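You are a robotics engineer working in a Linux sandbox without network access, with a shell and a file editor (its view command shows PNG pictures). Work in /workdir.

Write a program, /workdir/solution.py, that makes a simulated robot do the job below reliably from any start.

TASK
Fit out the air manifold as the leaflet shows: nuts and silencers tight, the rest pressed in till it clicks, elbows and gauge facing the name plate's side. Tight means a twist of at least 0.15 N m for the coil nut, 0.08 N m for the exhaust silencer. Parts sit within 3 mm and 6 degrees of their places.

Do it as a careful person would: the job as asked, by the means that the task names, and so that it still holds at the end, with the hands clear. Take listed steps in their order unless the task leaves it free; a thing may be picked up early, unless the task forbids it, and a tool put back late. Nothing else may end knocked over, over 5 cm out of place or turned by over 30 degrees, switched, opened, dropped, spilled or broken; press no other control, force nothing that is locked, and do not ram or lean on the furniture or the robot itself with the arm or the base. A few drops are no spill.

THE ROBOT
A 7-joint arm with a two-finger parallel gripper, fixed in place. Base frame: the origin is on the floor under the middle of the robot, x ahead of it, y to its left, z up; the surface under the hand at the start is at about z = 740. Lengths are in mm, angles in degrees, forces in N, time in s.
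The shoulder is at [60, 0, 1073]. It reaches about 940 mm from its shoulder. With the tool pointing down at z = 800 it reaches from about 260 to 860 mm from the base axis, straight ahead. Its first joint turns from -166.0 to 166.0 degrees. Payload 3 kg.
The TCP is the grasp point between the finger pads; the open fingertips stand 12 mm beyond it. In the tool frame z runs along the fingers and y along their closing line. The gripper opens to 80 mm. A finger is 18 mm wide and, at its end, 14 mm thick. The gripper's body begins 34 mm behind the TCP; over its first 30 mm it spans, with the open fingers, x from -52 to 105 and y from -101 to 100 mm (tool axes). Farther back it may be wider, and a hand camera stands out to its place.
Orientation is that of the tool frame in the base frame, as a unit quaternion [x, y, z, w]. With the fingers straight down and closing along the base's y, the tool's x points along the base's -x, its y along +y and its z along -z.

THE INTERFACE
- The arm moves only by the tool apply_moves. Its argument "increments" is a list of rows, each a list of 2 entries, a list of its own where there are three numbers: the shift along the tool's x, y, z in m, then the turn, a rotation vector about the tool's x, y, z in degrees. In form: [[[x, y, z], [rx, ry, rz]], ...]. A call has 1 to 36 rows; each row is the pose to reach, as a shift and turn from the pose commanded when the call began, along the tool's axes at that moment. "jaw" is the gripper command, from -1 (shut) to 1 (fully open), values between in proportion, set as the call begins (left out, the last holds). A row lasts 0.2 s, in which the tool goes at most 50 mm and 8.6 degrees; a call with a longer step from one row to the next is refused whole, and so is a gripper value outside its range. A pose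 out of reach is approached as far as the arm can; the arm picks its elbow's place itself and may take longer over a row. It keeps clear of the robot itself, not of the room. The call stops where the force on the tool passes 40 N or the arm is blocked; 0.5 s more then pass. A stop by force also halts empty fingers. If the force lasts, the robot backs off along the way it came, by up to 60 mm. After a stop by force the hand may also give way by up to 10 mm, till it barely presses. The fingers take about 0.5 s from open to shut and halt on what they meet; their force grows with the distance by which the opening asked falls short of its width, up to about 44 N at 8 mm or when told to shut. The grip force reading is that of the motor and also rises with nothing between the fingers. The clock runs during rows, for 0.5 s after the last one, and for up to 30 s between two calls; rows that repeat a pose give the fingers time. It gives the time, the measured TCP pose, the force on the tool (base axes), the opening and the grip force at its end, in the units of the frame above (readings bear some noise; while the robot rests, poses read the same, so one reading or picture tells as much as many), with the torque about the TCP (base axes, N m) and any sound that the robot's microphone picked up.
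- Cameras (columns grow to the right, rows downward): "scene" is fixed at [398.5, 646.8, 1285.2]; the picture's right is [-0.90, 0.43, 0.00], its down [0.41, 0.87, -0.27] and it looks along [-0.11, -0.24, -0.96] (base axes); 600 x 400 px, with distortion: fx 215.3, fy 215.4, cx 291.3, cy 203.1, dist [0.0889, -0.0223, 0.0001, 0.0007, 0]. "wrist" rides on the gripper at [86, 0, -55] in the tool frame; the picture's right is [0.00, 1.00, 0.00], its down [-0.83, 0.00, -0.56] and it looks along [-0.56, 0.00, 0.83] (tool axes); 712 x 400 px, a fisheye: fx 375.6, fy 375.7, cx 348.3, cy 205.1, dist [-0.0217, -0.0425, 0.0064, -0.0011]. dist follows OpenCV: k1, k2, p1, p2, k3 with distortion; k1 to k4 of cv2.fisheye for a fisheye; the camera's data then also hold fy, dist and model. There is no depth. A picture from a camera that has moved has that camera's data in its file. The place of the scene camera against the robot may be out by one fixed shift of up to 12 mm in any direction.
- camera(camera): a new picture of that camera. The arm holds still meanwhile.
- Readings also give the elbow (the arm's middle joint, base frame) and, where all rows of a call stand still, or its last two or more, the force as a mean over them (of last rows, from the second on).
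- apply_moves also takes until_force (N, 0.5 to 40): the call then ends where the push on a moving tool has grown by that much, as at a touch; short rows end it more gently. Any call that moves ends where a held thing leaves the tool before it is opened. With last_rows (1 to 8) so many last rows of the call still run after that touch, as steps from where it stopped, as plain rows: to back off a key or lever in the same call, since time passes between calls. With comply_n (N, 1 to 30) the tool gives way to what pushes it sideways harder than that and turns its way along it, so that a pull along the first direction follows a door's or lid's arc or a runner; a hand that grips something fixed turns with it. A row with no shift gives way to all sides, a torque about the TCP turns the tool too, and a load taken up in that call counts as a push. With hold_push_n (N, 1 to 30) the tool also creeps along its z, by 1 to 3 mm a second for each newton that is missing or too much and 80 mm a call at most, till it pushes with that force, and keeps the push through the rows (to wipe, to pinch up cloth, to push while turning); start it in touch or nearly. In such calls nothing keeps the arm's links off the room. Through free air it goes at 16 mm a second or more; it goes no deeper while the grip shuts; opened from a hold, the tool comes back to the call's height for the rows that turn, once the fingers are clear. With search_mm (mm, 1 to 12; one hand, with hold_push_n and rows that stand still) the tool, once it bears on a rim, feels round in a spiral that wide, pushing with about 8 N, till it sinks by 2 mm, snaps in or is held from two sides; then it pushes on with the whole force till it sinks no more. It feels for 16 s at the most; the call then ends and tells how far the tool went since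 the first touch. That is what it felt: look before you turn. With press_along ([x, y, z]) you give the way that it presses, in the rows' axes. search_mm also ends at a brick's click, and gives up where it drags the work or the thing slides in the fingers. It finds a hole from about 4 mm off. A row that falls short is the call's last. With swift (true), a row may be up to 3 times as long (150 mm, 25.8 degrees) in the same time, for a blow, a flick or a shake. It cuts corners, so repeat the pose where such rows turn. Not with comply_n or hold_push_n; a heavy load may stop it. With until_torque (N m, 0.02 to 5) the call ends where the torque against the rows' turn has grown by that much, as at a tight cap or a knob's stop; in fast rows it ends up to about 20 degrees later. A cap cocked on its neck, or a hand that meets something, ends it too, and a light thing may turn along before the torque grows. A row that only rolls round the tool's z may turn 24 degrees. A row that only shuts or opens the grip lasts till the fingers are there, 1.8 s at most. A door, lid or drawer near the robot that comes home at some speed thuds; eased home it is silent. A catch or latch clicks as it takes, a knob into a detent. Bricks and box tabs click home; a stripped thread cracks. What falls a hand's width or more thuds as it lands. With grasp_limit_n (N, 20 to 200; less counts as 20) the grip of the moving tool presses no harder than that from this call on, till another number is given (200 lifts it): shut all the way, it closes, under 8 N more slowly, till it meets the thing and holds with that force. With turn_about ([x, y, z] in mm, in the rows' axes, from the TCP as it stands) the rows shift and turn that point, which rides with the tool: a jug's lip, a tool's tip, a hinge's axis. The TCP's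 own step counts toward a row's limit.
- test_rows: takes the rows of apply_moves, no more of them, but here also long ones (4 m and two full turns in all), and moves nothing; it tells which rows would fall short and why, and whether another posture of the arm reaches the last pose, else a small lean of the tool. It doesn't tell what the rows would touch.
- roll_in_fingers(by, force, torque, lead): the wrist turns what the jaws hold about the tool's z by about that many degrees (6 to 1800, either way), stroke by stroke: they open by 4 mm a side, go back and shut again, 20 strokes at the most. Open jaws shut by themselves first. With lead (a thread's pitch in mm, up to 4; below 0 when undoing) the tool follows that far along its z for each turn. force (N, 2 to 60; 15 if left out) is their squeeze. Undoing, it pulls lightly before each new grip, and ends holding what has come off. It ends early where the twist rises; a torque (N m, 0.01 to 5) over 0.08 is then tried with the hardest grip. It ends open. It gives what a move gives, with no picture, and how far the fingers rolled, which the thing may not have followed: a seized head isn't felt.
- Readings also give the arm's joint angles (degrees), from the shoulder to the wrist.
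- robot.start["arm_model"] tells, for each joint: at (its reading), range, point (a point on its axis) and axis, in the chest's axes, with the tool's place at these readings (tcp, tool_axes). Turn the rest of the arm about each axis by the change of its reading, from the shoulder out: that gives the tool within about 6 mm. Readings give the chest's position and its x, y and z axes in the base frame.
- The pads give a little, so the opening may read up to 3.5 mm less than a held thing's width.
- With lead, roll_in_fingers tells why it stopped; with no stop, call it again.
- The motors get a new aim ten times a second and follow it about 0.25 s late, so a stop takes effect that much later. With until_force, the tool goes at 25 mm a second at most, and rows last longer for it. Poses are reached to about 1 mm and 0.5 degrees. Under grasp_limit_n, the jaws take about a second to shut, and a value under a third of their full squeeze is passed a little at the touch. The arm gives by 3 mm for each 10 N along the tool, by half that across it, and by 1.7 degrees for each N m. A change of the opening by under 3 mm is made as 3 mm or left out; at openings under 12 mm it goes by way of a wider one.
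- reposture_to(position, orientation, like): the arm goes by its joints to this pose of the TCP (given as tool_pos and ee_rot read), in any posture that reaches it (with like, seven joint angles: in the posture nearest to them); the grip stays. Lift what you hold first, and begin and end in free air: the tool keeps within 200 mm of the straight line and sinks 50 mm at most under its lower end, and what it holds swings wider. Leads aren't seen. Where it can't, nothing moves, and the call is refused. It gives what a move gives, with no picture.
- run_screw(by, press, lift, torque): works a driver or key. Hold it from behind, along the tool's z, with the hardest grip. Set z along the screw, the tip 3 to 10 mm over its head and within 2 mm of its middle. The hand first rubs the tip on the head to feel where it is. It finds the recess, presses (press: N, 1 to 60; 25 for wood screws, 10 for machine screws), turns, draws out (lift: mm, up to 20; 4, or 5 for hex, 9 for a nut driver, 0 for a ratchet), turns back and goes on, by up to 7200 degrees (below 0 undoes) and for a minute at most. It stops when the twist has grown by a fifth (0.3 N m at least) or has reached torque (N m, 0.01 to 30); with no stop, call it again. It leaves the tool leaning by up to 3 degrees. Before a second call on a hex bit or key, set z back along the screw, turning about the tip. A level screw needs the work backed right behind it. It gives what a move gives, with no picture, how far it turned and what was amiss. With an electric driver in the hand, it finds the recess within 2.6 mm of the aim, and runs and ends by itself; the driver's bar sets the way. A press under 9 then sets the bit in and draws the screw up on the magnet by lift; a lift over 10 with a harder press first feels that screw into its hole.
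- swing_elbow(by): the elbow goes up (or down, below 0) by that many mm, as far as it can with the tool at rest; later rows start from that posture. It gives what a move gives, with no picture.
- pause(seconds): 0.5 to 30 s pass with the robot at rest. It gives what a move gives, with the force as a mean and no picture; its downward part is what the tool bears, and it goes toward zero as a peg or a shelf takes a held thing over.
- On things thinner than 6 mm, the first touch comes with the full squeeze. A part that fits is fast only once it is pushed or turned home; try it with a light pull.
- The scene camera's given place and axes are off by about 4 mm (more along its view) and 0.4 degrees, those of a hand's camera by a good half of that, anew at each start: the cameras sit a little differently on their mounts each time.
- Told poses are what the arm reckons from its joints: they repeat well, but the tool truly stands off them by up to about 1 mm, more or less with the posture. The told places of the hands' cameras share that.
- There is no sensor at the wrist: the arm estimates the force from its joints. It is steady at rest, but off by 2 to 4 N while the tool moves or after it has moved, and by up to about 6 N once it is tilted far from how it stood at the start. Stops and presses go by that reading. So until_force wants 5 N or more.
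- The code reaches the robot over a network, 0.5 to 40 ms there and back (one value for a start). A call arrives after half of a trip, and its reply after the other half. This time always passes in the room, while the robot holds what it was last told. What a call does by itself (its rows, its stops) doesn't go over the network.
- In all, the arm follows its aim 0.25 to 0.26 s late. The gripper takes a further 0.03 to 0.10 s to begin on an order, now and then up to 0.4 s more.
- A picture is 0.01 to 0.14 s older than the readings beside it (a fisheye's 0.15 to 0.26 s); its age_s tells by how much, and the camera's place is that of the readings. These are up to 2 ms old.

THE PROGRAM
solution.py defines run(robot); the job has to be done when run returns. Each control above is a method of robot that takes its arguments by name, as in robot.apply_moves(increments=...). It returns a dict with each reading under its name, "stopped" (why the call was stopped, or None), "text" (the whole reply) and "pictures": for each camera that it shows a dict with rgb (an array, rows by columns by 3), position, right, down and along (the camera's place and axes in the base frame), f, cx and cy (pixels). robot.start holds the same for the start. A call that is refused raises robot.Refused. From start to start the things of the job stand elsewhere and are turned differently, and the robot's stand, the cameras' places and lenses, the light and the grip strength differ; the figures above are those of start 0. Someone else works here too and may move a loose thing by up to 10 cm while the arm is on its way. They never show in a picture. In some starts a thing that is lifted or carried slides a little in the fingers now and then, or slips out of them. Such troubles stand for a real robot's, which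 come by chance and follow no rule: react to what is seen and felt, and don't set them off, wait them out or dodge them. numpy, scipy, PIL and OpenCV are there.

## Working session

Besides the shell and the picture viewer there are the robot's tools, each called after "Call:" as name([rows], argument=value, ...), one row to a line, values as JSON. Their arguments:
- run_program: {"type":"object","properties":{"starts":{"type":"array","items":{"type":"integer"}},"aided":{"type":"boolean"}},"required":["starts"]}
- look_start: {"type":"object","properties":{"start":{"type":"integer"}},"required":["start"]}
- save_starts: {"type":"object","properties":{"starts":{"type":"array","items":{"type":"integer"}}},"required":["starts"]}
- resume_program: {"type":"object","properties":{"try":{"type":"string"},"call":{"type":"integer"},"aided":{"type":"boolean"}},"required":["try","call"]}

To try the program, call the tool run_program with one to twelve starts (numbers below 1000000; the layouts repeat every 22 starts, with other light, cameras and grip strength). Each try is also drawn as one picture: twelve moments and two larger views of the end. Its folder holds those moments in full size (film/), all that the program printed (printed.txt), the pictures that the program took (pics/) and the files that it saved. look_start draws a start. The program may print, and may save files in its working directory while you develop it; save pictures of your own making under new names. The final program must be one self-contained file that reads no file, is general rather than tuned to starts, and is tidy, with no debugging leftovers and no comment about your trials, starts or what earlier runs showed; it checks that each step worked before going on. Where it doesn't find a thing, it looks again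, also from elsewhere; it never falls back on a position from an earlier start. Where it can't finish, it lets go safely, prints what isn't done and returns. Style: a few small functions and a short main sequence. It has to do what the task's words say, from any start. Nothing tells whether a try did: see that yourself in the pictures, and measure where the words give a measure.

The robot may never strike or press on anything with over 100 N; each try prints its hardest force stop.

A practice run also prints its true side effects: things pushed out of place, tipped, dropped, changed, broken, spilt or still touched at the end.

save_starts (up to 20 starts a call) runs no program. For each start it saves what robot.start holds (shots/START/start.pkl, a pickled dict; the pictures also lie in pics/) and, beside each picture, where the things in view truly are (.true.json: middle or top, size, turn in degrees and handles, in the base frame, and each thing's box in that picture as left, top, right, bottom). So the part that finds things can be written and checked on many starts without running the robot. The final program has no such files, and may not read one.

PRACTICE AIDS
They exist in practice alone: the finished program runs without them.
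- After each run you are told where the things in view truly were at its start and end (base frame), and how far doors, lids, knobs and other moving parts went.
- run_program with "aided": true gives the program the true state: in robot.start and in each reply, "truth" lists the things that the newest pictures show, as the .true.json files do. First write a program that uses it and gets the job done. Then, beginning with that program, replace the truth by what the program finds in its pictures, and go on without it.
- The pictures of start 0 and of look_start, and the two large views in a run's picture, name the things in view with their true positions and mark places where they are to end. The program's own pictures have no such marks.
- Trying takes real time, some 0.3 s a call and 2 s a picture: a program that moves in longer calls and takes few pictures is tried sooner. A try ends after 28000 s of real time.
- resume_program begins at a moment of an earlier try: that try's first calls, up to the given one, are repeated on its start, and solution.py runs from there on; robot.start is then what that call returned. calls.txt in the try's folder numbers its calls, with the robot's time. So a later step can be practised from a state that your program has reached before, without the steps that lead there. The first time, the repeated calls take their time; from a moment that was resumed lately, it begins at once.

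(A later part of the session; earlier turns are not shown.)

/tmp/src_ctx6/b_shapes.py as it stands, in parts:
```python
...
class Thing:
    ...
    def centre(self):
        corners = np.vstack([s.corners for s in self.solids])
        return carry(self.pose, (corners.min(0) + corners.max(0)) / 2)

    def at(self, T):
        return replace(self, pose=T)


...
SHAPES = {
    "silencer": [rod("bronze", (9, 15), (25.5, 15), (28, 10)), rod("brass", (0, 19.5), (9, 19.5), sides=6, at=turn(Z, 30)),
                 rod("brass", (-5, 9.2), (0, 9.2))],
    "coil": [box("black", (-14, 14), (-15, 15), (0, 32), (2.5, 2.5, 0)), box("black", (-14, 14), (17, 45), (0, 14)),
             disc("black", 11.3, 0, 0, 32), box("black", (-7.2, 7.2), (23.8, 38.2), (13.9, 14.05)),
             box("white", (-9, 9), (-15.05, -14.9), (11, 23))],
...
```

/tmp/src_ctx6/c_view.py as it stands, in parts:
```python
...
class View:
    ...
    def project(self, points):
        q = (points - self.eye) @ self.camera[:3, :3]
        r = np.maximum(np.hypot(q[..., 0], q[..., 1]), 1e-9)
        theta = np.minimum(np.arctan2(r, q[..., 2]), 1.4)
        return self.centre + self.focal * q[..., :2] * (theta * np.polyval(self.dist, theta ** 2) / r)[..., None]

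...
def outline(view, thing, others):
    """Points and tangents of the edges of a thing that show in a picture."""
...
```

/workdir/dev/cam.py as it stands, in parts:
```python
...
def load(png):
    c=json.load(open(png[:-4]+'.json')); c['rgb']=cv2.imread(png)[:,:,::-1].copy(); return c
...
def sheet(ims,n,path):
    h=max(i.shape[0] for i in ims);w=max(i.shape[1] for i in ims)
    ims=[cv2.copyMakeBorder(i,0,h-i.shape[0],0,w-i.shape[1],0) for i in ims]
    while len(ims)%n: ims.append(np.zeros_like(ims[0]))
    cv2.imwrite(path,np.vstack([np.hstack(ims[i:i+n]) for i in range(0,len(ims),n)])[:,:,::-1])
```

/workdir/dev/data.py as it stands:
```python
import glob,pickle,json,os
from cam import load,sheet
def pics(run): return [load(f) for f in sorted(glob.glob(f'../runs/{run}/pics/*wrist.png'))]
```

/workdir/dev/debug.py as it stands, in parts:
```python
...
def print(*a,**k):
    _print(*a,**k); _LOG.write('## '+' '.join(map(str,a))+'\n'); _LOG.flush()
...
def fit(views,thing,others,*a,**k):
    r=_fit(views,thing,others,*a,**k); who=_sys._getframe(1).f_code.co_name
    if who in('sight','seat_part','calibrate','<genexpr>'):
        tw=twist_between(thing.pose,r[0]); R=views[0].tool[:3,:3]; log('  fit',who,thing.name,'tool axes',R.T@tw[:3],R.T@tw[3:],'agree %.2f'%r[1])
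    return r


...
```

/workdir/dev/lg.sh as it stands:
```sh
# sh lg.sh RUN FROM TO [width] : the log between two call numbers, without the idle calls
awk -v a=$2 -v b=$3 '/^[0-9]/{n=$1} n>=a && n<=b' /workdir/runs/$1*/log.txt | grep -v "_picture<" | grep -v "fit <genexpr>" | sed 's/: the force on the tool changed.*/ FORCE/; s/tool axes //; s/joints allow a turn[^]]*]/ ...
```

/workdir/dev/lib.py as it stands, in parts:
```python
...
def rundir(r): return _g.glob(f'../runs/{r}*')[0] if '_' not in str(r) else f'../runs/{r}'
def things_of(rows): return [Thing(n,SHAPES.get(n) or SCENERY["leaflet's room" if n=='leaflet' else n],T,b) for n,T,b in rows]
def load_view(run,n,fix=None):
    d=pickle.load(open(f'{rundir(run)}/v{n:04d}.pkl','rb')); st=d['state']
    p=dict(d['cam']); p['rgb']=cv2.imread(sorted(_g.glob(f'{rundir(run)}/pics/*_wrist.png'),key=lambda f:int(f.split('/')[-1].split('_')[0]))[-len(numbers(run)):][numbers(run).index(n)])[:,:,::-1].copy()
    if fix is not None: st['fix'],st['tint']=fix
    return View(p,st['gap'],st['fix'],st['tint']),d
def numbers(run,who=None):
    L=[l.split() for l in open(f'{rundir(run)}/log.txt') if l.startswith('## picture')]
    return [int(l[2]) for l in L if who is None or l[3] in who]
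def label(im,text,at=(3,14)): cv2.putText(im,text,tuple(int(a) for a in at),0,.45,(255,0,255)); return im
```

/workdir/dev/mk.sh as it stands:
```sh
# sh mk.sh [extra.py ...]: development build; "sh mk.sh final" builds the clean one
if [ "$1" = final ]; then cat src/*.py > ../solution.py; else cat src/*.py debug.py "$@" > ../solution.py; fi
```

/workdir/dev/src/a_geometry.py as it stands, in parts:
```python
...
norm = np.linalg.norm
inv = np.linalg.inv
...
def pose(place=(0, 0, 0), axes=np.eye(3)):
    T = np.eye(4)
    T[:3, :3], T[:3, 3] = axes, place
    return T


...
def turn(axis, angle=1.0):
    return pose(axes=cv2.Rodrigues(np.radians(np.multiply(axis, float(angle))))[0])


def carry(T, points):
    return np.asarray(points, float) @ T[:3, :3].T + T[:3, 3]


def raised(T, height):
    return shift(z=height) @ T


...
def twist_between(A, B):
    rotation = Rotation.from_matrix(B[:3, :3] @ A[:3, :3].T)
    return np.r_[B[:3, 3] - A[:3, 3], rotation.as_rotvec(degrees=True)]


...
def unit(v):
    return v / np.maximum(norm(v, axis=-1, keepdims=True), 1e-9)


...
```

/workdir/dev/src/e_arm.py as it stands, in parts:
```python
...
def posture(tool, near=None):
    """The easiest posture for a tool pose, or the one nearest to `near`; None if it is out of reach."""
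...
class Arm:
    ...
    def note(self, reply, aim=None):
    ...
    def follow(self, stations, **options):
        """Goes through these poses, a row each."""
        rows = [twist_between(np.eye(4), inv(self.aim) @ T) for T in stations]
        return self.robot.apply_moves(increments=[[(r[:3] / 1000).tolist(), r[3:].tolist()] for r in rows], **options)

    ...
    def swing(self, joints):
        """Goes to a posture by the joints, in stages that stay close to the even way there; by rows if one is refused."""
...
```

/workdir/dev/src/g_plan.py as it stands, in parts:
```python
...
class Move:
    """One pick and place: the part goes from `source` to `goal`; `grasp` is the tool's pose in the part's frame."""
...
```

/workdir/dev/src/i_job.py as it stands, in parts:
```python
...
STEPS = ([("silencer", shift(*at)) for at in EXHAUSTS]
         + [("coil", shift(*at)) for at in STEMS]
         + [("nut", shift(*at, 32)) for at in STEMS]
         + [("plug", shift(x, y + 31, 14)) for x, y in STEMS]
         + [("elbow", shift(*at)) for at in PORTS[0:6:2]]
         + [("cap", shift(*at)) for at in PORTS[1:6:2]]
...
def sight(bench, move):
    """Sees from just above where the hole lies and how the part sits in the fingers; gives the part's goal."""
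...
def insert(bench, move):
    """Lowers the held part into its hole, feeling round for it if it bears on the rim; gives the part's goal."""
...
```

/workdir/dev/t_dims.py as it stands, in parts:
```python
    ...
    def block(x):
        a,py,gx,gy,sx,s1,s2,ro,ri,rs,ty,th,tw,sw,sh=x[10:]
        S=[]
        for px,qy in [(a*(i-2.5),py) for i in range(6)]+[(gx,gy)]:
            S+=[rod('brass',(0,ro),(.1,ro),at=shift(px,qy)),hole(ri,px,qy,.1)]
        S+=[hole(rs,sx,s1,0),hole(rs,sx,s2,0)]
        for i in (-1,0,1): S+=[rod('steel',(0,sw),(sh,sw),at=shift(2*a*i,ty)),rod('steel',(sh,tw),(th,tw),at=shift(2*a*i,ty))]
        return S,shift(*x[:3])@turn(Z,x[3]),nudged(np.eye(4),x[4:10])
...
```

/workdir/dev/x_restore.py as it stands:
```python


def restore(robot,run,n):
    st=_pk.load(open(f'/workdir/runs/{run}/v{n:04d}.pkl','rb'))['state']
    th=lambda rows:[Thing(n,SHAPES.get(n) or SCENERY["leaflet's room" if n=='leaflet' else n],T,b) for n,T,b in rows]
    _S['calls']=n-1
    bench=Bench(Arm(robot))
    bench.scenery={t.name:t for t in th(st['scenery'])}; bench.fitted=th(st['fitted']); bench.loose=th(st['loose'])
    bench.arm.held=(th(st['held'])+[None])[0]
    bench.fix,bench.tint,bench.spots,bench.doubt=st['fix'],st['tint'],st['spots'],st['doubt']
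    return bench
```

```bash
cd /workdir/dev; grep "fit seat_part\|## block\|picture" ../runs/019_start72/log.txt | head -20; cat > /tmp/c.py <<'E'
import sys; sys.path.insert(0,'/workdir/dev')
from lib import *
best={'coil':[], 'plug':[]}
for run in ('017_start72','017_start66','017_start80','017_start68'):
    for n in numbers(run):
        d=pickle.load(open(f'{rundir(run)}/v{n:04d}.pkl','rb')); st=d['state']; eye=np.array(d['cam']['position']); al=np.array(d['cam']['along'])
        for t in things_of(st['loose'])+things_of(st['fitted']):
            if t.name=='coil': c=carry(t.pose,(0,31,14)); ax=t.pose[:3,2]
            elif t.name=='plug': c=carry(t.pose,(0,0,-5)); ax=-t.pose[:3,2]
            else: continue
            r=eye-c
            if unit(-r)@al>0.85 and unit(r)@ax>(0.7 if t.name=='coil' else 0.3) and not st['held']: best[t.name].append((norm(r),run,n,c))
ims=[]
for k in best:
    for r,run,n,c in sorted(best[k],key=first)[:6]:
        v,d=load_view(run,n); p=v.project(c); h=375*18/r; s=190/h
        im=cv2.warpAffine(np.uint8(255*np.clip(v.rgb/140,0,1)**.6),np.array([[s,0,190-s*p[0]],[0,s,190-s*p[1]]]),(380,380),flags=cv2.INTER_CUBIC)
        ims.append(label(im,f'{run} {n} r{r:.0f}'))
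sheet(ims,4,'/tmp/a.png')
E
python3 /tmp/c.py
```

```text
666 t1826.3 _picture<look<sight [450.3, 507.1, 827.6] F[1.6, 0.7, 0.4] gap 25.4 q7 1 
## picture 667 sight
675 t1850.9 _picture<look<run [449.4, 505.3, 831.0] F[1.9, -0.8, 0.8] gap 25.4 q7 1 
## picture 676 run
## block [-0.8 -1.2  0. ]
684 t1875.4 _picture<look<run [450.8, 504.9, 831.4] F[2.2, -1.0, 0.3] gap 25.4 q7 1 
## picture 685 run
## block [-0.5 -1.2 -0.3]
693 t1900.0 _picture<look<run [449.7, 505.9, 831.0] F[1.6, 0.3, -1.0] gap 25.4 q7 2 
## picture 694 run
## block [-0.8 -1.  -0.1]
702 t1924.5 _picture<look<run [449.5, 505.8, 831.3] F[1.2, -1.5, -0.4] gap 25.4 q7 2 
## picture 703 run
## block [-0.7 -1.  -0.1]
711 t1948.8 _picture<look<run [449.1, 503.4, 828.8] F[1.1, 0.7, 1.6] gap 25.4 q7 2 
## picture 712 run
## block [-0.7 -1.1 -0.1]
720 t1973.5 _picture<look<run [450.2, 502.3, 830.3] F[1.0, 0.1, -0.7] gap 25.4 q7 2 
## picture 721 run
## block [-0.7 -1.  -0.2]
```

View /tmp/a.png

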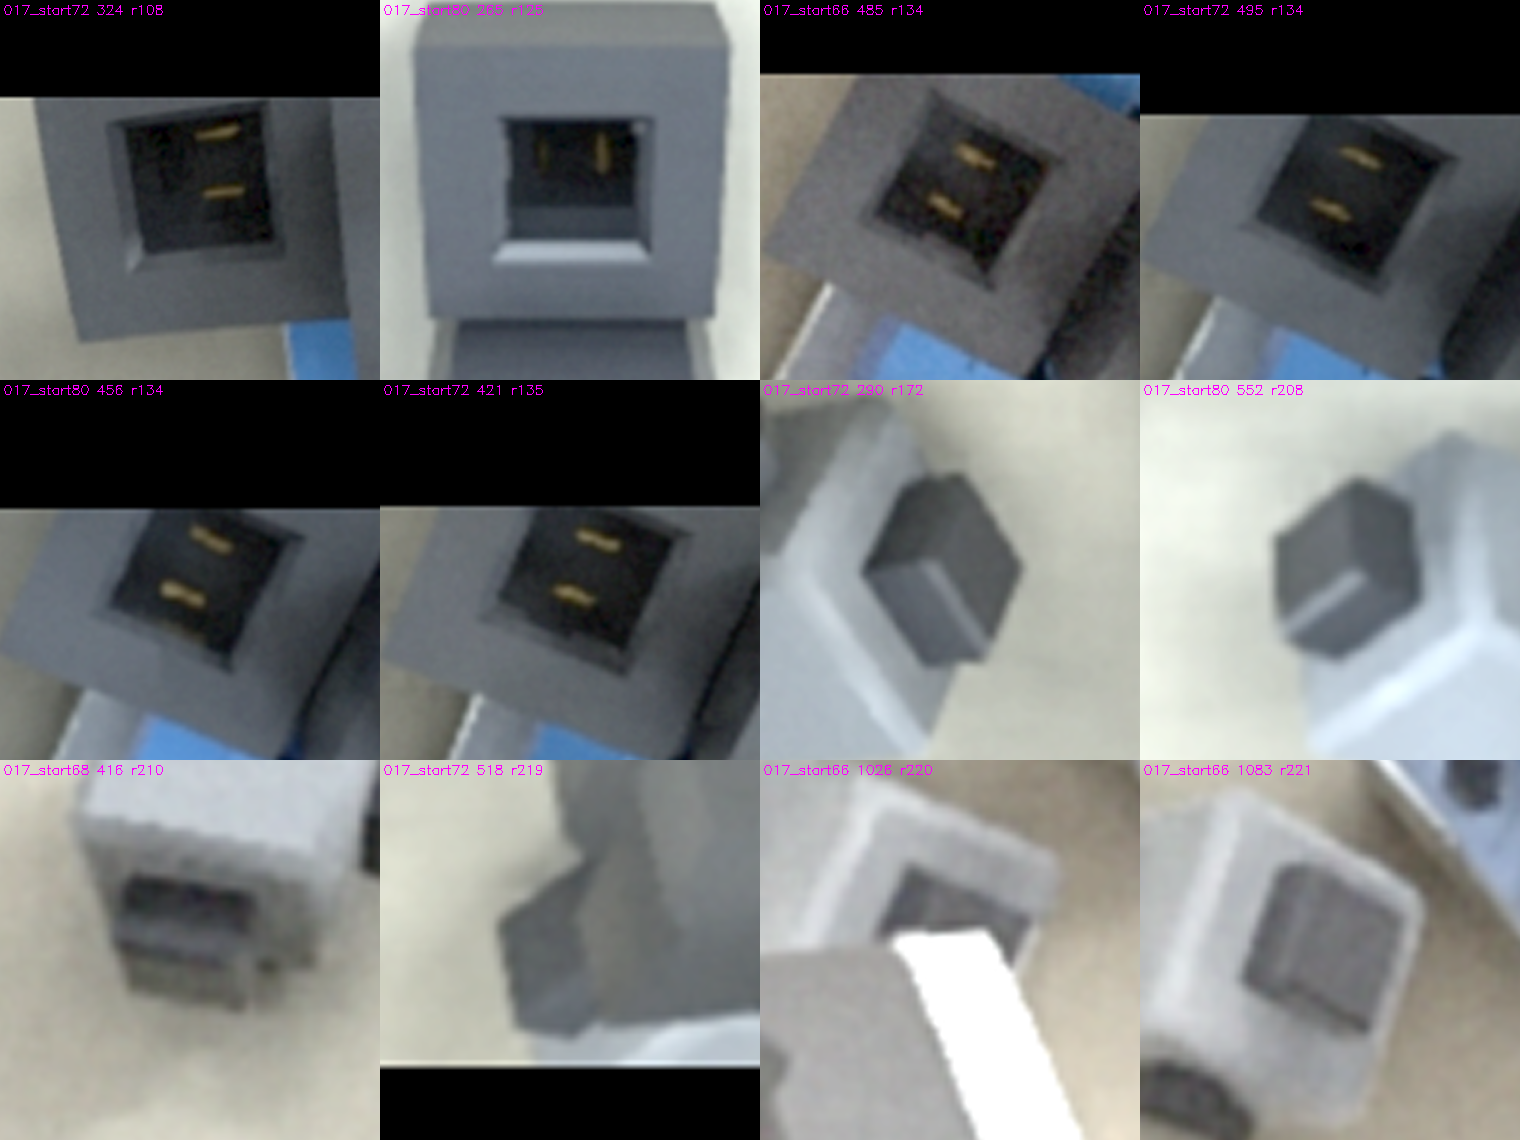

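```bash
cd /workdir/dev; cat > /tmp/c.py <<'E'
import sys; sys.path.insert(0,'/workdir/dev')
from lib import *
for run in ('017_start72','017_start66','017_start80','017_start68'):
    for n in numbers(run,('seat_part',)):
        v,d=load_view(run,n); st=d['state']; sc=things_of(st['scenery']); F=things_of(st['fitted'])
        if not 5<=len(F)<=7: continue
        b=[s for s in sc if s.name=='block'][0]
        nut=Thing('nut',SHAPES['nut'],b.pose@STEPS[len(F)][1]); F.append(nut)
        B,a=fit([v],b,F,(1.5,1.5,.7,.05,.05,.4),(6,4,2,2)); out=[]
        for c in F[2:5]:
            c0=c.at(B@inv(b.pose)@c.pose); o=[f for f in F if f is not c]
            if len(outline(v,c0,o)[0])<120: continue
            T,a2=fit([v],c0,o,(1,1,.1,.05,.05,3),(5,3,2,2)); tw=twist_between(c0.pose,T)
            out.append(f'{B[:3,:3].T@tw[:3]} yaw {tw[5]:.1f} a{a2:.2f}')
        print(run,n,'block',B[:3,:3].T@twist_between(b.pose,B)[:3],round(twist_between(b.pose,B)[5],2),round(a,2),out)
E
python3 /tmp/c.py
cat > x_plug.py <<'E'


def wig(arm,force,r,yaw,tilt=0):
    middle = pose(np.r_[arm.tool[:2, 3], arm.aim[2, 3]], arm.aim[:3, :3]); S=[]
    for a in range(0,990,45):
        k=min(1, 2.2 - a / 450); c=turn(Z,a)[:3,0]; peg=middle[:3,3]-26*Z
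        S.append(pose(r*k*c)@pose(peg)@turn(Z,yaw*k*np.sin(np.radians(a*.73)))@turn(c,tilt*k)@pose(-peg)@middle)
    arm.note(arm.follow(S+[middle]*4,hold_push_n=force,press_along=(-arm.aim[2,:3]).tolist()),middle)
def run(robot):
    bench=restore(robot,'017_start72',666); arm=bench.arm; block=bench.scenery['block']
    move=Move(0,arm.held,None,None,26,block.pose@STEPS[9][1],block)
    goal=sight(bench,move); tool=goal@inv(arm.held.pose)
    print('seated tool',tool[:3,3])
    rel=lambda:(goal[:3,:3].T@(arm.tool[:3,3]-tool[:3,3])).round(1).tolist()
    for cfg in ((10,1,2,0),(10,0,3,0),(10,0.7,0,0),(5,1.5,0,0),(10,2.5,0,0),(10,0,0,2),(13,1.5,2,0),(5,1,2,0)):
      for off in ((0,0),(1.5,-1)):
        T=pose(goal[:3,:3]@(*off,0))@tool
        arm.swing(posture(raised(T,25),arm.joints)); arm.move(raised(T,13),still=1); arm.move(raised(T,-2),step=3,until_force=6); out=[rel()]
        for f in range(3):
            wig(arm,*cfg); out.append(rel())
            if out[-1][2]<5.4: break
        print(cfg,out,arm.heard)
        if 'snap' in arm.heard: return
        arm.move(raised(arm.aim,20))
    sight(bench,move)
E
sh mk.sh x_restore.py x_plug.py
```

```text
017_start72 421 block [ 0.2 -0.8  0.4] -0.28 0.71 ['[-0.   0.1 -0.1] yaw 0.1 a0.45', '[-0.1 -0.2 -0. ] yaw -1.0 a0.54', '[-0.3  0.  -0. ] yaw 0.1 a0.61']
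017_start72 495 block [ 0.6 -1.4 -0. ] -0.11 0.67 ['[ 0.  0. -0.] yaw 0.0 a0.57', '[-0.1 -0.1 -0.1] yaw -1.1 a0.46']
017_start72 586 block [ 0.3 -1.6  0.1] -0.18 0.57 ['[ 0.  0. -0.] yaw 0.2 a0.47', '[-0.1 -0.1 -0. ] yaw -1.0 a0.58', '[-0.3 -0.1 -0. ] yaw -0.3 a0.41']
017_start66 413 block [ 0.2 -0.6 -0.1] -0.32 0.72 ['[ 0.1  0.1 -0.1] yaw 0.4 a0.47', '[ 0.1 -0.1 -0.1] yaw 0.5 a0.54', '[-0.1  0.   0. ] yaw -0.1 a0.58']
017_start66 485 block [ 0.5 -1.1  0.2] -0.13 0.69 ['[ 0.1  0.1 -0. ] yaw 0.2 a0.59', '[ 0.1 -0.1 -0.1] yaw 0.5 a0.47']
017_start66 564 block [ 0.8 -1.4 -0.2] -0.26 0.7 ['[ 0.2  0.  -0.1] yaw 0.4 a0.53', '[-0.2  0.  -0.1] yaw 0.2 a0.44']
017_start80 381 block [-0.3 -0.6 -0.2] -0.13 0.71 ['[ 0.   0.2 -0. ] yaw 0.2 a0.40', '[ 0.1  0.3 -0.1] yaw 0.4 a0.55', '[-0.   0.4  0. ] yaw 0.2 a0.60']
017_start80 456 block [-0.1 -0.9 -0.2] -0.06 0.66 ['[-0.   0.3 -0. ] yaw 0.0 a0.58', '[-0.   0.4 -0.1] yaw 0.4 a0.45']
017_start80 529 block [ 0.2 -0.7 -0.6] -0.12 0.72 ['[-0.   0.2 -0.1] yaw -0.0 a0.45', '[ 0.4  0.2 -0. ] yaw 0.5 a0.61', '[-0.1  0.3 -0. ] yaw 0.3 a0.43']
017_start68 412 block [-0.2 -0.4  0.3] 0.03 0.54 ['[0.1 0.1 0. ] yaw 0.1 a0.44', '[0.3 0.3 0. ] yaw 0.5 a0.49', '[-0.3  0.   0. ] yaw -0.2 a0.40']
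017_start68 488 block [ 0.2 -0.7  0.4] 0.06 0.65 ['[-0.1  0.4 -0.1] yaw 0.2 a0.57', '[ 0.1  0.3 -0. ] yaw 0.3 a0.47']
017_start68 566 block [ 0.5 -0.8  0.6] -0.17 0.69 ['[-0.1  0.4 -0.1] yaw 0.0 a0.44', '[ 0.2  0.2 -0. ] yaw 0.1 a0.58', '[-0.3  0.3 -0.1] yaw 0.5 a0.38']
```

Call:
resume_program(try="017_start72", call=665)

```text
start 72: the program ran to its end; ended at 2091 s after 103 calls; force stops 0; side effects: air plug1 is still touched; picture: runs/020_start72/film.png
truly, at the start (base frame, mm): manifold block middle [473.0, 433.0, 777.0], turned -38.0 degrees; solenoid coil middle [385.0, 126.0, 756.0], turned 6.0 degrees; solenoid coil middle [689.0, 309.0, 756.0], turned -112.0 degrees; solenoid coil middle [665.0, 17.0, 756.0], turned 79.0 degrees; coil nut middle [529.0, 90.0, 746.0], turned 177.0 degrees; coil plug middle [494.0, -2.0, 753.0], turned -58.0 degrees; elbow fitting middle [207.0, 470.0, 747.0], turned -99.0 degrees; blanking cap middle [69.0, 504.0, 747.0], turned -22.0 degrees; coil nut middle [822.0, 316.0, 746.0], turned 67.0 degrees; coil plug middle [386.0, 301.0, 753.0], turned 13.0 degrees; elbow fitting middle [220.0, 806.0, 747.0], turned 97.0 degrees; blanking cap middle [283.0, 440.0, 747.0], turned -143.0 degrees; coil nut middle [463.0, 291.0, 746.0], turned -102.0 degrees; coil plug middle [675.0, 103.0, 753.0], turned -49.0 degrees; elbow fitting middle [403.0, 350.0, 747.0], turned -132.0 degrees; blanking cap middle [229.0, 251.0, 747.0], turned 21.0 degrees
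truly, at the end (base frame, mm): manifold block middle [473.0, 432.0, 777.0], turned -38.0 degrees; solenoid coil middle [541.0, 415.0, 790.0], turned -38.0 degrees; solenoid coil middle [441.0, 494.0, 790.0], turned -39.0 degrees; solenoid coil middle [491.0, 455.0, 790.0], turned -38.0 degrees; coil nut middle [481.0, 443.0, 812.0], turned -60.0 degrees; coil plug middle [503.0, 470.0, 798.0], turned -38.0 degrees; elbow fitting middle [207.0, 470.0, 747.0], turned -99.0 degrees; blanking cap middle [69.0, 504.0, 747.0], turned -22.0 degrees; coil nut middle [531.0, 403.0, 812.0], turned 173.0 degrees; coil plug middle [452.0, 508.0, 820.0], turned -38.0 degrees; elbow fitting middle [220.0, 806.0, 747.0], turned 97.0 degrees; blanking cap middle [283.0, 440.0, 747.0], turned -143.0 degrees; coil nut middle [431.0, 482.0, 812.0], turned 34.0 degrees; coil plug middle [675.0, 103.0, 753.0], turned -49.0 degrees; elbow fitting middle [403.0, 350.0, 747.0], turned -132.0 degrees; blanking cap middle [229.0, 251.0, 747.0], turned 21.0 degrees
seated tool [449.9 506.1 809.2]
(10, 1, 2, 0) [[0.2, 0.3, 7.8], [0.3, -0.3, 6.4], [0.4, -0.5, 6.2], [0.5, -0.5, 6.1]] 
(10, 1, 2, 0) [[1.3, -0.6, 7.8], [0.8, -0.5, 5.7], [1.0, -0.7, 4.7]] 
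(10, 0, 3, 0) [[0.4, 0.3, 7.7], [0.1, 0.3, 6.6], [0.3, 0.0, 6.3], [0.5, -0.0, 6.1]] 
(10, 0, 3, 0) [[1.2, -0.2, 7.4], [0.9, -0.8, 5.1]] 
(10, 0.7, 0, 0) [[-0.0, 0.1, 7.6], [-0.1, 0.0, 6.9], [-0.0, -0.1, 6.8], [-0.0, -0.1, 6.7]] 
(10, 0.7, 0, 0) [[1.3, -0.8, 7.5], [1.1, -0.3, 6.3], [0.9, -0.2, 6.2], [0.9, -0.2, 6.2]] 
(5, 1.5, 0, 0) [[0.2, 0.5, 7.4], [0.1, 0.3, 6.5], [0.3, 0.2, 6.5], [0.3, 0.0, 6.3]] 
(5, 1.5, 0, 0) [[1.3, -1.0, 7.4], [1.1, -0.8, 6.5], [0.8, -0.5, 6.3], [1.1, -0.2, 6.5]] 
(10, 2.5, 0, 0) [[-0.1, 0.8, 7.4], [0.6, -0.1, 5.8], [0.7, -0.2, 4.7]] 
(10, 2.5, 0, 0) [[0.8, -0.0, 7.1], [0.8, -0.2, 4.8]] 
(10, 0, 0, 2) [[0.2, 0.6, 7.3], [0.2, -0.2, 5.7], [0.5, 0.1, 4.2]] 
(10, 0, 0, 2) [[1.5, -0.5, 7.3], [0.7, -0.0, 4.3]] 
(13, 1.5, 2, 0) [[0.2, 0.5, 7.7], [0.6, 0.1, 4.3]] 
(13, 1.5, 2, 0) [[1.3, -0.6, 7.5], [1.0, 0.1, 3.9]] 
(5, 1, 2, 0) [[0.1, 0.9, 7.5], [0.1, 0.6, 6.3], [0.2, 0.1, 6.5], [0.3, -0.3, 6.5]] 
(5, 1, 2, 0) [[1.6, -0.3, 7.7], [1.3, -0.4, 6.6], [1.1, -0.6, 6.6], [1.0, -0.4, 6.4]]
```

```bash
cd /workdir/dev; for s in 66 68 72 80; do echo == $s; grep -B6 "does not lie\|no room\|not gripped\|silencer did not" ../runs/017_start$s/log.txt | grep "^##" | grep -v "fit <gen" | sed 's/array//g' | cut -c1-170; done
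```

```text
== 66
##   fit sight rack tool axes [-0.5  0.2  0.3] [ 0.1  0.  -0. ] agree 0.64
## Trying again: the silencer did not go into its hole.
## picture 621 take
##   make_out plug [749.9 215.7 756.1] -> ('plug', ([750. , 218.5, 769.1]), ([ 1.,  0., -0.]))
## Trying again: the plug does not lie as it did.
## picture 827 sight
##   fit sight plug rack tool axes [ 0.4  0.6 -0.3] [ 0.  0. -0.] agree 0.71
## Trying again: there is no room to set the plug in.
== 68
## picture 162 take
##   make_out silencer [338.  574.7 740.2] -> ('same', ([ 0.3,  1.6, -0. ,  0. , -0. , -0.2]))
## Trying again: there is no room to grip the silencer.
## picture 320 take
##   make_out nut [477.8 201.3 740.1] -> ('nut', ([476.7, 201.3, 746.1]), ([ 0., -0.,  1.]))
## Trying again: the nut does not lie as it did.
## picture 323 take
##   make_out nut [476.7 201.3 740.1] -> ('same', ([-0.2, -0. , -0. ,  0. ,  0. ,  0. ]))
## Trying again: the nut was not gripped as meant.
== 72
## picture 129 take
##   make_out elbow [207.6 470.1 740. ] -> ('same', ([-0.4, -0.5, -0. ,  0. , -0. ,  0.7]))
##   make_out silencer [234.1 516.9 760. ] -> ('silencer', ([255.8, 523. , 768.4]), ([-1. ,  0. , -0.1]))
## Trying again: the silencer does not lie as it did.
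## picture 843 take
##   make_out plug [517.3 192.2 740. ] -> ('plug', ([521.4, 187.6, 753. ]), ([ 1., -0.,  0.]))
## Trying again: the plug does not lie as it did.
## picture 849 take
##   make_out plug [521.4 187.6 740. ] -> ('plug', ([517.4, 189.7, 755.3]), ([ 0., -1.,  0.]))
## Trying again: the plug does not lie as it did.
== 80
## picture 163 take
##   make_out silencer [325.4 563.6 760. ] -> ('silencer', ([304.3, 574.8, 768.4]), ([-1. ,  0. , -0.1]))
## Trying again: the silencer does not lie as it did.
## picture 239 take
##   make_out nut [434.7 322.5 740.1] -> ('same', ([ 0.4, -0.5, -0. , -0. , -0. , -0.6]))
##   make_out coil [537.9 384.2 740. ] -> None
##   found coil [473.3 341.8 756.1] [ 0. -0.  1.]
## Trying again: the coil does not lie as it did.
## picture 603 take
##   make_out elbow [489.9 442.  740. ] -> ('same', ([ 1.5, -0.5, -0. ,  0. ,  0. ,  0.4]))
##   make_out plug [507.4 351.3 740. ] -> ('plug', ([499.6, 352.9, 753. ]), ([-1.,  0., -0.]))
## Trying again: the plug does not lie as it did.
## picture 608 take
##   make_out plug [499.6 352.9 740. ] -> ('plug', ([507.4, 349.3, 755.3]), ([-0., -1.,  0.]))
## Trying again: the plug does not lie as it did.
## picture 614 take
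##   make_out elbow [491.4 441.6 740. ] -> ('same', ([ 0.3,  0. , -0. ,  0. , -0. , -0.8]))
##   make_out plug [507.4 349.3 740. ] -> ('plug', ([505.6, 355.4, 753. ]), ([ 1., -0., -0.]))
## Trying again: the plug does not lie as it did.
## picture 620 take
##   make_out plug [505.6 355.4 740. ] -> ('plug', ([507. , 349.9, 755.3]), ([-0., -1.,  0.]))
## Trying again: the plug does not lie as it did.
## picture 626 take
##   make_out elbow [491.6 441.6 740. ] -> ('same', ([-0.5,  0.6, -0. ,  0. ,  0. ,  0.1]))
##   make_out plug [507.  349.9 740. ] -> ('plug', ([501.6, 352.8, 753. ]), ([-1., -0.,  0.]))
## Trying again: the plug does not lie as it did.
## picture 632 take
##   make_out plug [501.6 352.8 740. ] -> ('plug', ([507.5, 349.5, 755.3]), ([-0., -1., -0.]))
## Trying again: the plug does not lie as it did.
## picture 638 take
##   make_out elbow [491.1 442.2 740. ] -> ('same', ([ 0.1, -0.3, -0. ,  0. ,  0. ,  0.3]))
##   make_out plug [507.5 349.5 740. ] -> ('plug', ([502.7, 353.3, 753. ]), ([-1.,  0., -0.]))
## Trying again: the plug does not lie as it did.
## picture 644 take
##   make_out plug [502.7 353.3 740. ] -> ('plug', ([507.3, 349.8, 755.3]), ([-0., -1., -0.]))
## Trying again: the plug does not lie as it did.
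## picture 650 take
##   make_out elbow [491.2 441.9 740. ] -> ('same', ([-0.9,  0.2, -0. , -0. ,  0. ,  0.8]))
##   make_out plug [507.3 349.8 740. ] -> ('plug', ([499.1, 353.2, 753. ]), ([-1.,  0., -0.]))
## Trying again: the plug does not lie as it did.
## picture 656 take
##   make_out plug [499.1 353.2 740. ] -> ('plug', ([507.7, 349.9, 755.3]), ([-0., -1.,  0.]))
## Trying again: the plug does not lie as it did.
## picture 662 take
##   make_out elbow [490.4 442.1 740. ] -> ('same', ([ 0.6, -0.1, -0. ,  0. ,  0. , -0.5]))
##   make_out plug [507.7 349.9 740. ] -> ('plug', ([501.3, 352.5, 753. ]), ([-1.,  0., -0.]))
## Trying again: the plug does not lie as it did.
```

```bash
cd /workdir/dev; cat > t_crop.py <<'E'
# t_crop.py RUN:n[:x,y,z] ... : crops round the loose part nearest to the tool (or a place), plain and with the outline as then known
from lib import *
ims=[]
for a in sys.argv[1:]:
    run,n,*at=a.split(':'); v,d=load_view(run,int(n)); st=d['state']
    L=things_of(st['loose']); c=np.array(eval(at[0]),float) if at else min(L,key=lambda p:norm((p.centre()-v.tool[:3,3])[:2])).centre()
    p=v.project(c); s=150/(375*36/norm(c-v.eye))
    im=cv2.warpAffine(np.uint8(255*(v.rgb/255)**.7),np.array([[s,0,150-s*p[0]],[0,s,150-s*p[1]]]),(300,300),flags=cv2.INTER_CUBIC)
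    th=L+things_of(st['fitted'])+[t.at(v.tool@t.pose) for t in things_of(st['held'])]
    for t in th:
        for q in (v.project(outline(v,t,[o for o in th+things_of(st['scenery']) if o is not t])[0])-p)*s+150: cv2.circle(im,(int(round(q[0])),int(round(q[1]))),0,(0,255,0),-1)
    ims.append(label(im,a[:20]))
sheet(ims,5,'/tmp/a.png')
E
grep "picture" ../runs/017_start80/log.txt | grep "^##" | sed -n '/ 58[0-9] /,/ 614 /p'; python3 t_crop.py 017_start80:599:507,351,755 017_start80:603 017_start80:608 017_start80:614 017_start80:620 017_start72:843 017_start72:849 017_start66:621 017_start72:129:245,520,768 017_start80:163:315,570,768 017_start68:162 017_start68:320 017_start68:323 017_start66:827:753,216,770 017_start80:239:537,384,750
```

```text
## picture 586 look_down_at
## picture 591 take
## picture 599 look_down_at
## picture 603 take
## picture 608 take
## picture 614 take
```

View /tmp/a.png

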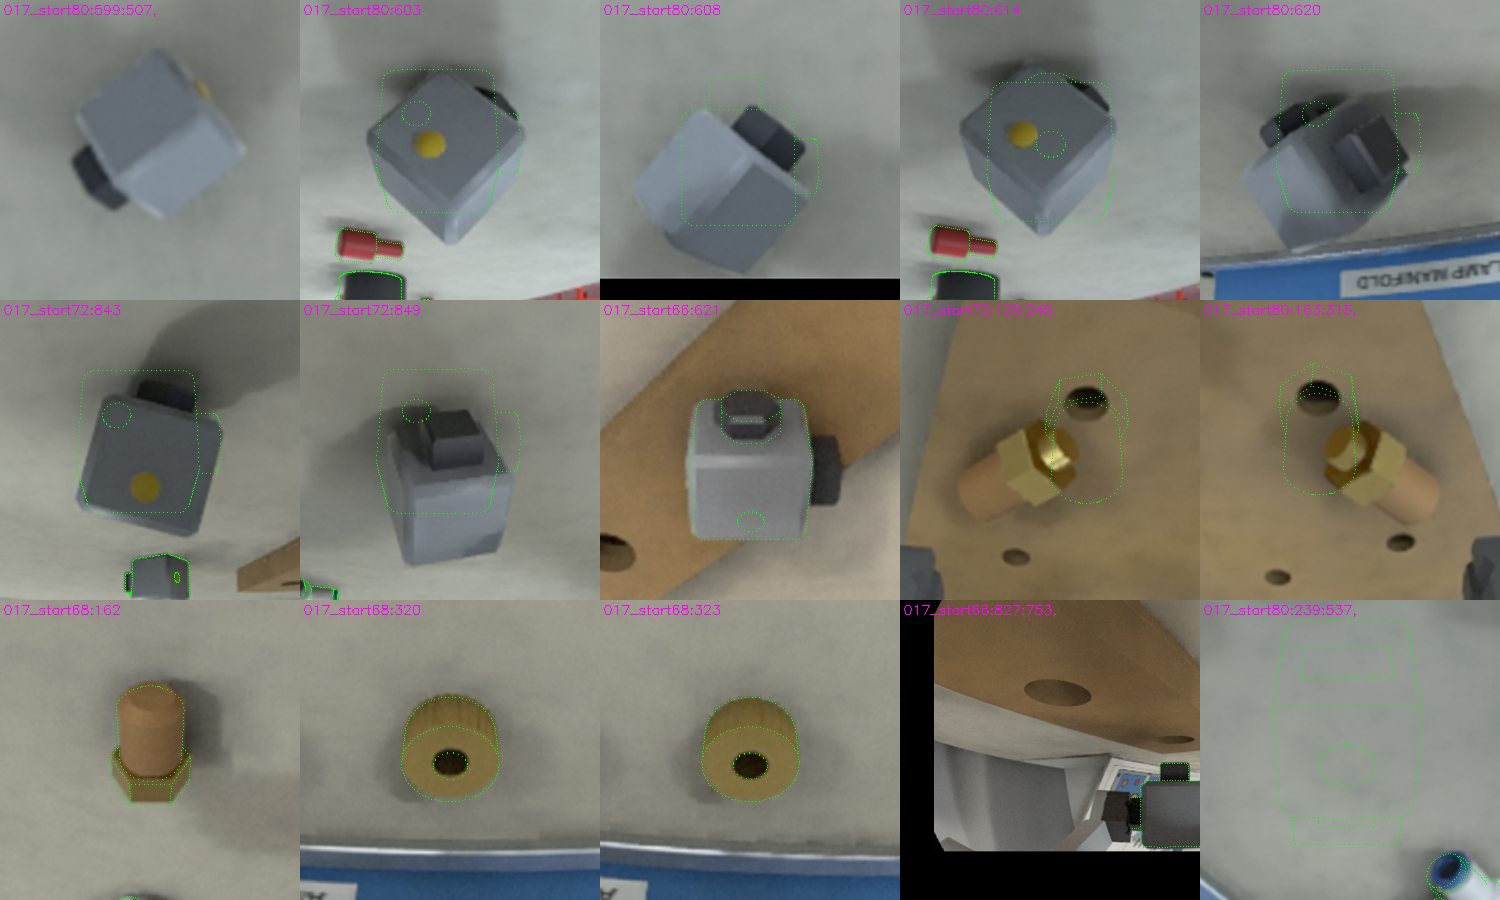

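```bash
cd /workdir/dev; sh lg.sh 017_start72 108 130 | grep -v picture; echo; sh lg.sh 017_start80 145 163| grep -v picture; echo;  sh lg.sh 017_start68 323 338| grep -v picture; grep -n -B14 "silencer did not" ../runs/017_start66/log.txt | sed 's/joints allow a turn[^]]*]//' | cut -c1-200
```

```text
109 t192.1 move<take<take [591.4, -85.3, 801.4] F[2.1, 0.7, -1.0] gap 24.8 q7 -1 
110 t194.6 move<take<take [591.8, -85.2, 756.9] F[0.7, -0.9, 1.8] gap 24.8 q7 -2 
111 t195.5 move<grip<take [591.8, -85.2, 756.8] F[1.0, -0.7, 2.2] gap 13.6 q7 -2 
112 t197.6 move<go_straight<travel [591.0, -85.2, 889.7] F[-0.3, 0.5, -0.6] gap 13.6 q7 -1 
113 t199.7 swing<travel<insert [512.7, 193.9, 837.4] F[1.3, -0.8, -0.2] gap 13.6 q7 -10 
114 t201.5 swing<travel<insert [387.6, 353.7, 829.7] F[2.1, -0.6, 2.1] gap 13.6 q7 -19 
115 t203.6 swing<travel<insert [225.4, 515.1, 890.0] F[3.6, 0.0, 0.9] gap 13.6 q7 -29 
116 t207.7 move<go_straight<travel [225.0, 514.3, 798.6] F[2.6, 2.6, 2.9] gap 13.6 q7 -20 
##   fit sight rack [-0.2 -0.   0.1] [-0.1 -0.   0. ] agree 0.69
119 t210.0 move<insert<stand_in_rack [227.4, 514.7, 801.3] F[1.8, 1.9, -0.7] gap 13.6 q7 -24 
120 t211.3 move<insert<stand_in_rack [227.5, 515.2, 792.6] F[-0.6, 1.7, 0.8] gap 13.6 q7 -23 
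121 t212.5 move<grip<let_go [227.5, 515.2, 792.7] F[0.4, 1.4, 1.0] gap 19.5 q7 -24 
122 t214.0 move<let_go<stand_in_rack [227.8, 514.9, 838.1] F[1.0, 0.9, 1.4] gap 19.5 q7 -29 
## MOVE silencer [234.1 516.9 771.2] -> block [579.  378.2 773.7] w 15 lean 0 0 cost 0.5 cpu 62
123 t215.2 move<go_straight<travel [227.6, 515.1, 849.7] F[2.5, 2.6, -0.1] gap 19.5 q7 -30 
124 t216.3 move<grip<travel [227.7, 515.1, 849.7] F[2.4, 2.8, -0.1] gap 55.5 q7 -30 
125 t218.1 swing<travel<take [219.8, 480.5, 827.0] F[1.6, 1.1, 1.1] gap 55.5 q7 -10 
126 t219.9 swing<travel<take [234.1, 517.2, 850.3] F[0.9, 0.4, 1.4] gap 55.5 q7 6 
127 t221.6 move<go_straight<travel [234.0, 517.4, 821.0] F[-0.3, -0.5, 0.5] gap 55.5 q7 6 
##   make_out elbow [207.6 470.1 740. ] -> ('same', ([-0.4, -0.5, -0. ,  0. , -0. ,  0.7]))
##   make_out silencer [234.1 516.9 760. ] -> ('silencer', ([255.8, 523. , 768.4]), ([-1. ,  0. , -0.1]))
## Trying again: the silencer does not lie as it did.
## MOVE silencer [255.8 523.  768.4] -> rack [196.8 670.4 760. ] w 15 lean -55 38 cost 4.9 cpu 65
130 t226.7 move<go_straight<travel [233.8, 517.3, 850.4] F[1.5, -0.3, 0.6] gap 55.5 q7 7 

146 t361.3 move<take<take [233.1, 521.0, 802.0] F[-0.8, -1.5, 1.0] gap 24.9 q7 -132 
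147 t363.8 move<take<take [232.9, 521.4, 756.4] F[0.0, -1.6, 1.5] gap 24.9 q7 -136 
148 t364.7 move<grip<take [232.9, 521.3, 756.5] F[0.0, -1.5, 1.7] gap 13.6 q7 -136 
149 t366.5 move<go_straight<travel [232.8, 520.8, 849.7] F[0.6, -0.8, -0.8] gap 13.6 q7 -129 
150 t372.0 swing<travel<insert [333.4, 559.7, 849.5] F[-1.1, -3.2, -0.5] gap 13.6 q7 39 
151 t374.5 move<go_straight<travel [333.6, 559.7, 798.4] F[-1.6, -1.2, 1.5] gap 13.6 q7 36 
##   fit sight rack [-0.3 -0.7  0.5] [ 0.  0. -0.] agree 0.77
154 t376.8 move<insert<stand_in_rack [331.5, 560.1, 801.7] F[-1.0, -1.8, -0.7] gap 13.6 q7 39 
155 t378.1 move<insert<stand_in_rack [331.7, 560.4, 791.9] F[0.1, -2.1, 0.6] gap 13.6 q7 39 
156 t379.4 move<grip<let_go [331.7, 560.4, 792.0] F[0.1, -2.1, 1.1] gap 19.6 q7 39 
157 t380.9 move<let_go<stand_in_rack [331.2, 560.0, 837.4] F[-1.5, -1.1, -0.9] gap 19.6 q7 41 
## MOVE silencer [325.4 563.6 771. ] -> block [687.5 382.2 773.6] w 15 lean 0 0 cost 1.0 cpu 48
158 t382.1 move<go_straight<travel [331.3, 560.2, 850.3] F[-0.6, -2.0, -0.9] gap 19.6 q7 42 
159 t383.2 move<grip<travel [331.3, 560.2, 850.1] F[-0.7, -2.0, -1.0] gap 54.6 q7 42 
160 t385.9 swing<travel<take [324.7, 563.6, 850.1] F[0.3, -0.5, -0.9] gap 54.6 q7 -44 
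161 t387.6 move<go_straight<travel [325.4, 564.1, 820.9] F[-0.5, -0.5, 2.0] gap 54.6 q7 -44 
##   make_out silencer [325.4 563.6 760. ] -> ('silencer', ([304.3, 574.8, 768.4]), ([-1. ,  0. , -0.1]))
## Trying again: the silencer does not lie as it did.
## MOVE silencer [304.3 574.8 768.4] -> rack [326. 564. 760.] w 15 lean -50 43 cost 5.0 cpu 50

324 t745.4 move<take<take [476.6, 201.2, 799.1] F[-1.9, -0.4, -0.3] gap 33.0 q7 23 
325 t747.9 move<take<take [476.7, 201.1, 754.2] F[1.5, 0.0, -1.7] gap 33.0 q7 23 
326 t748.8 move<grip<take [476.7, 201.1, 754.2] F[1.5, -0.1, -1.6] gap 0.0 q7 23 
327 t749.6 move<grip<take [476.7, 201.1, 754.2] F[1.4, -0.1, -1.5] gap 33.0 q7 23 
## Trying again: the nut was not gripped as meant.
## MOVE nut [478.9 141.2 746.1] -> block [579.3 120.3 805.5] w 22.6 lean 0 0 cost 6.8 cpu 78
328 t751.5 move<go_straight<travel [476.3, 201.2, 804.3] F[-1.4, 1.4, -1.4] gap 33.0 q7 23 
329 t752.5 move<grip<travel [476.4, 201.2, 804.3] F[-1.4, 1.6, -1.3] gap 63.1 q7 23 
330 t753.4 swing<travel<take [479.0, 141.2, 799.5] F[0.9, -0.9, -0.5] gap 63.1 q7 13 
##   make_out nut [478.9 141.2 740. ] -> ('same', ([-0.5,  0.4, -0. ,  0. , -0. ,  2.2]))
##   make_out nut [476.5 201.3 740.1] -> None
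##   found nut [489.3 289.2 746.1] [-0.  0.  1.]
333 t757.8 move<take<take [479.1, 141.5, 799.6] F[1.1, -0.8, -0.9] gap 33.0 q7 13 
334 t760.2 move<take<take [478.9, 141.5, 753.9] F[0.5, 0.3, 0.0] gap 33.0 q7 14 
335 t761.1 move<grip<take [478.9, 141.5, 753.9] F[0.3, 0.3, 0.1] gap 21.6 q7 14 
336 t762.7 move<go_straight<travel [477.8, 141.5, 842.2] F[0.4, 0.3, -1.2] gap 0.0 q7 13  | stopped in row 5: the held thing left the tool
## Trying again: the nut slipped out of the fingers.
337 t764.0 move<grip<travel [477.5, 141.5, 842.7] F[-0.5, 0.5, -1.7] gap 80.0 q7 13 
338 t766.2 swing<travel<look_down_at [531.1, 218.1, 886.0] F[-0.2, -0.2, -1.3] gap 80.0 q7 -50 
246-210 t489.5 move<go_straight<travel [3.0, 580.4, 889.7] F[-2.4, 0.4, 0.3] gap 13.7 q7 -70 
247-211 t492.2 swing<travel<insert [98.0, 511.6, 819.4] F[-0.5, 4.2, 0.2] gap 13.7 q7 -48 
248-212 t494.8 swing<travel<insert [295.2, 514.5, 849.7] F[-3.0, 3.1, 0.4] gap 13.7 q7 -24 
249-213 t497.3 move<go_straight<travel [295.2, 514.2, 799.2] F[-4.1, 3.9, 1.1] gap 13.7 q7 -19 
250-214 t498.3 _picture<look<sight [295.3, 514.2, 799.1] F[-4.0, 3.9, 1.1] gap 13.7 q7 -19 
251-## picture 215 sight
252-##   fit <genexpr> silencer tool axes [1.5 0.2 1. ] [ 0.   7.6 -0.1] agree 0.49
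253-##   fit <genexpr> silencer tool axes [ 0.4  0.  -0.2] [ 0.  -3.5  0.2] agree 0.51
254-##   fit <genexpr> silencer tool axes [ 1.  -0.4  0.4] [-0.1  3.2  0.1] agree 0.44
255-##   fit <genexpr> silencer tool axes [ 1.2 -0.   0.5] [-0.1  8.3 -0.2] agree 0.52
256-##   fit sight rack tool axes [-0.5  0.2  0.3] [ 0.1  0.  -0. ] agree 0.64
257-216 t499.6 move<insert<stand_in_rack [297.6, 515.3, 790.0] F[-4.4, 2.7, -0.3] gap 13.7 q7 -23 
258-217 t500.6 move<insert<stand_in_rack [297.7, 515.3, 789.7] F[-4.1, 3.9, 0.2] gap 13.7 q7 -23  | stopped in row 3: the force on the tool changed by as much as was asked; the commanded pose now lies
259-218 t517.8 move<push<insert [298.8, 509.8, 784.1] F[0.0, 1.8, 8.3] gap 13.7 q7 -22  | the tool went since the first touch: [1.0, -5.4, -5.6]
260:## Trying again: the silencer did not go into its hole.
```

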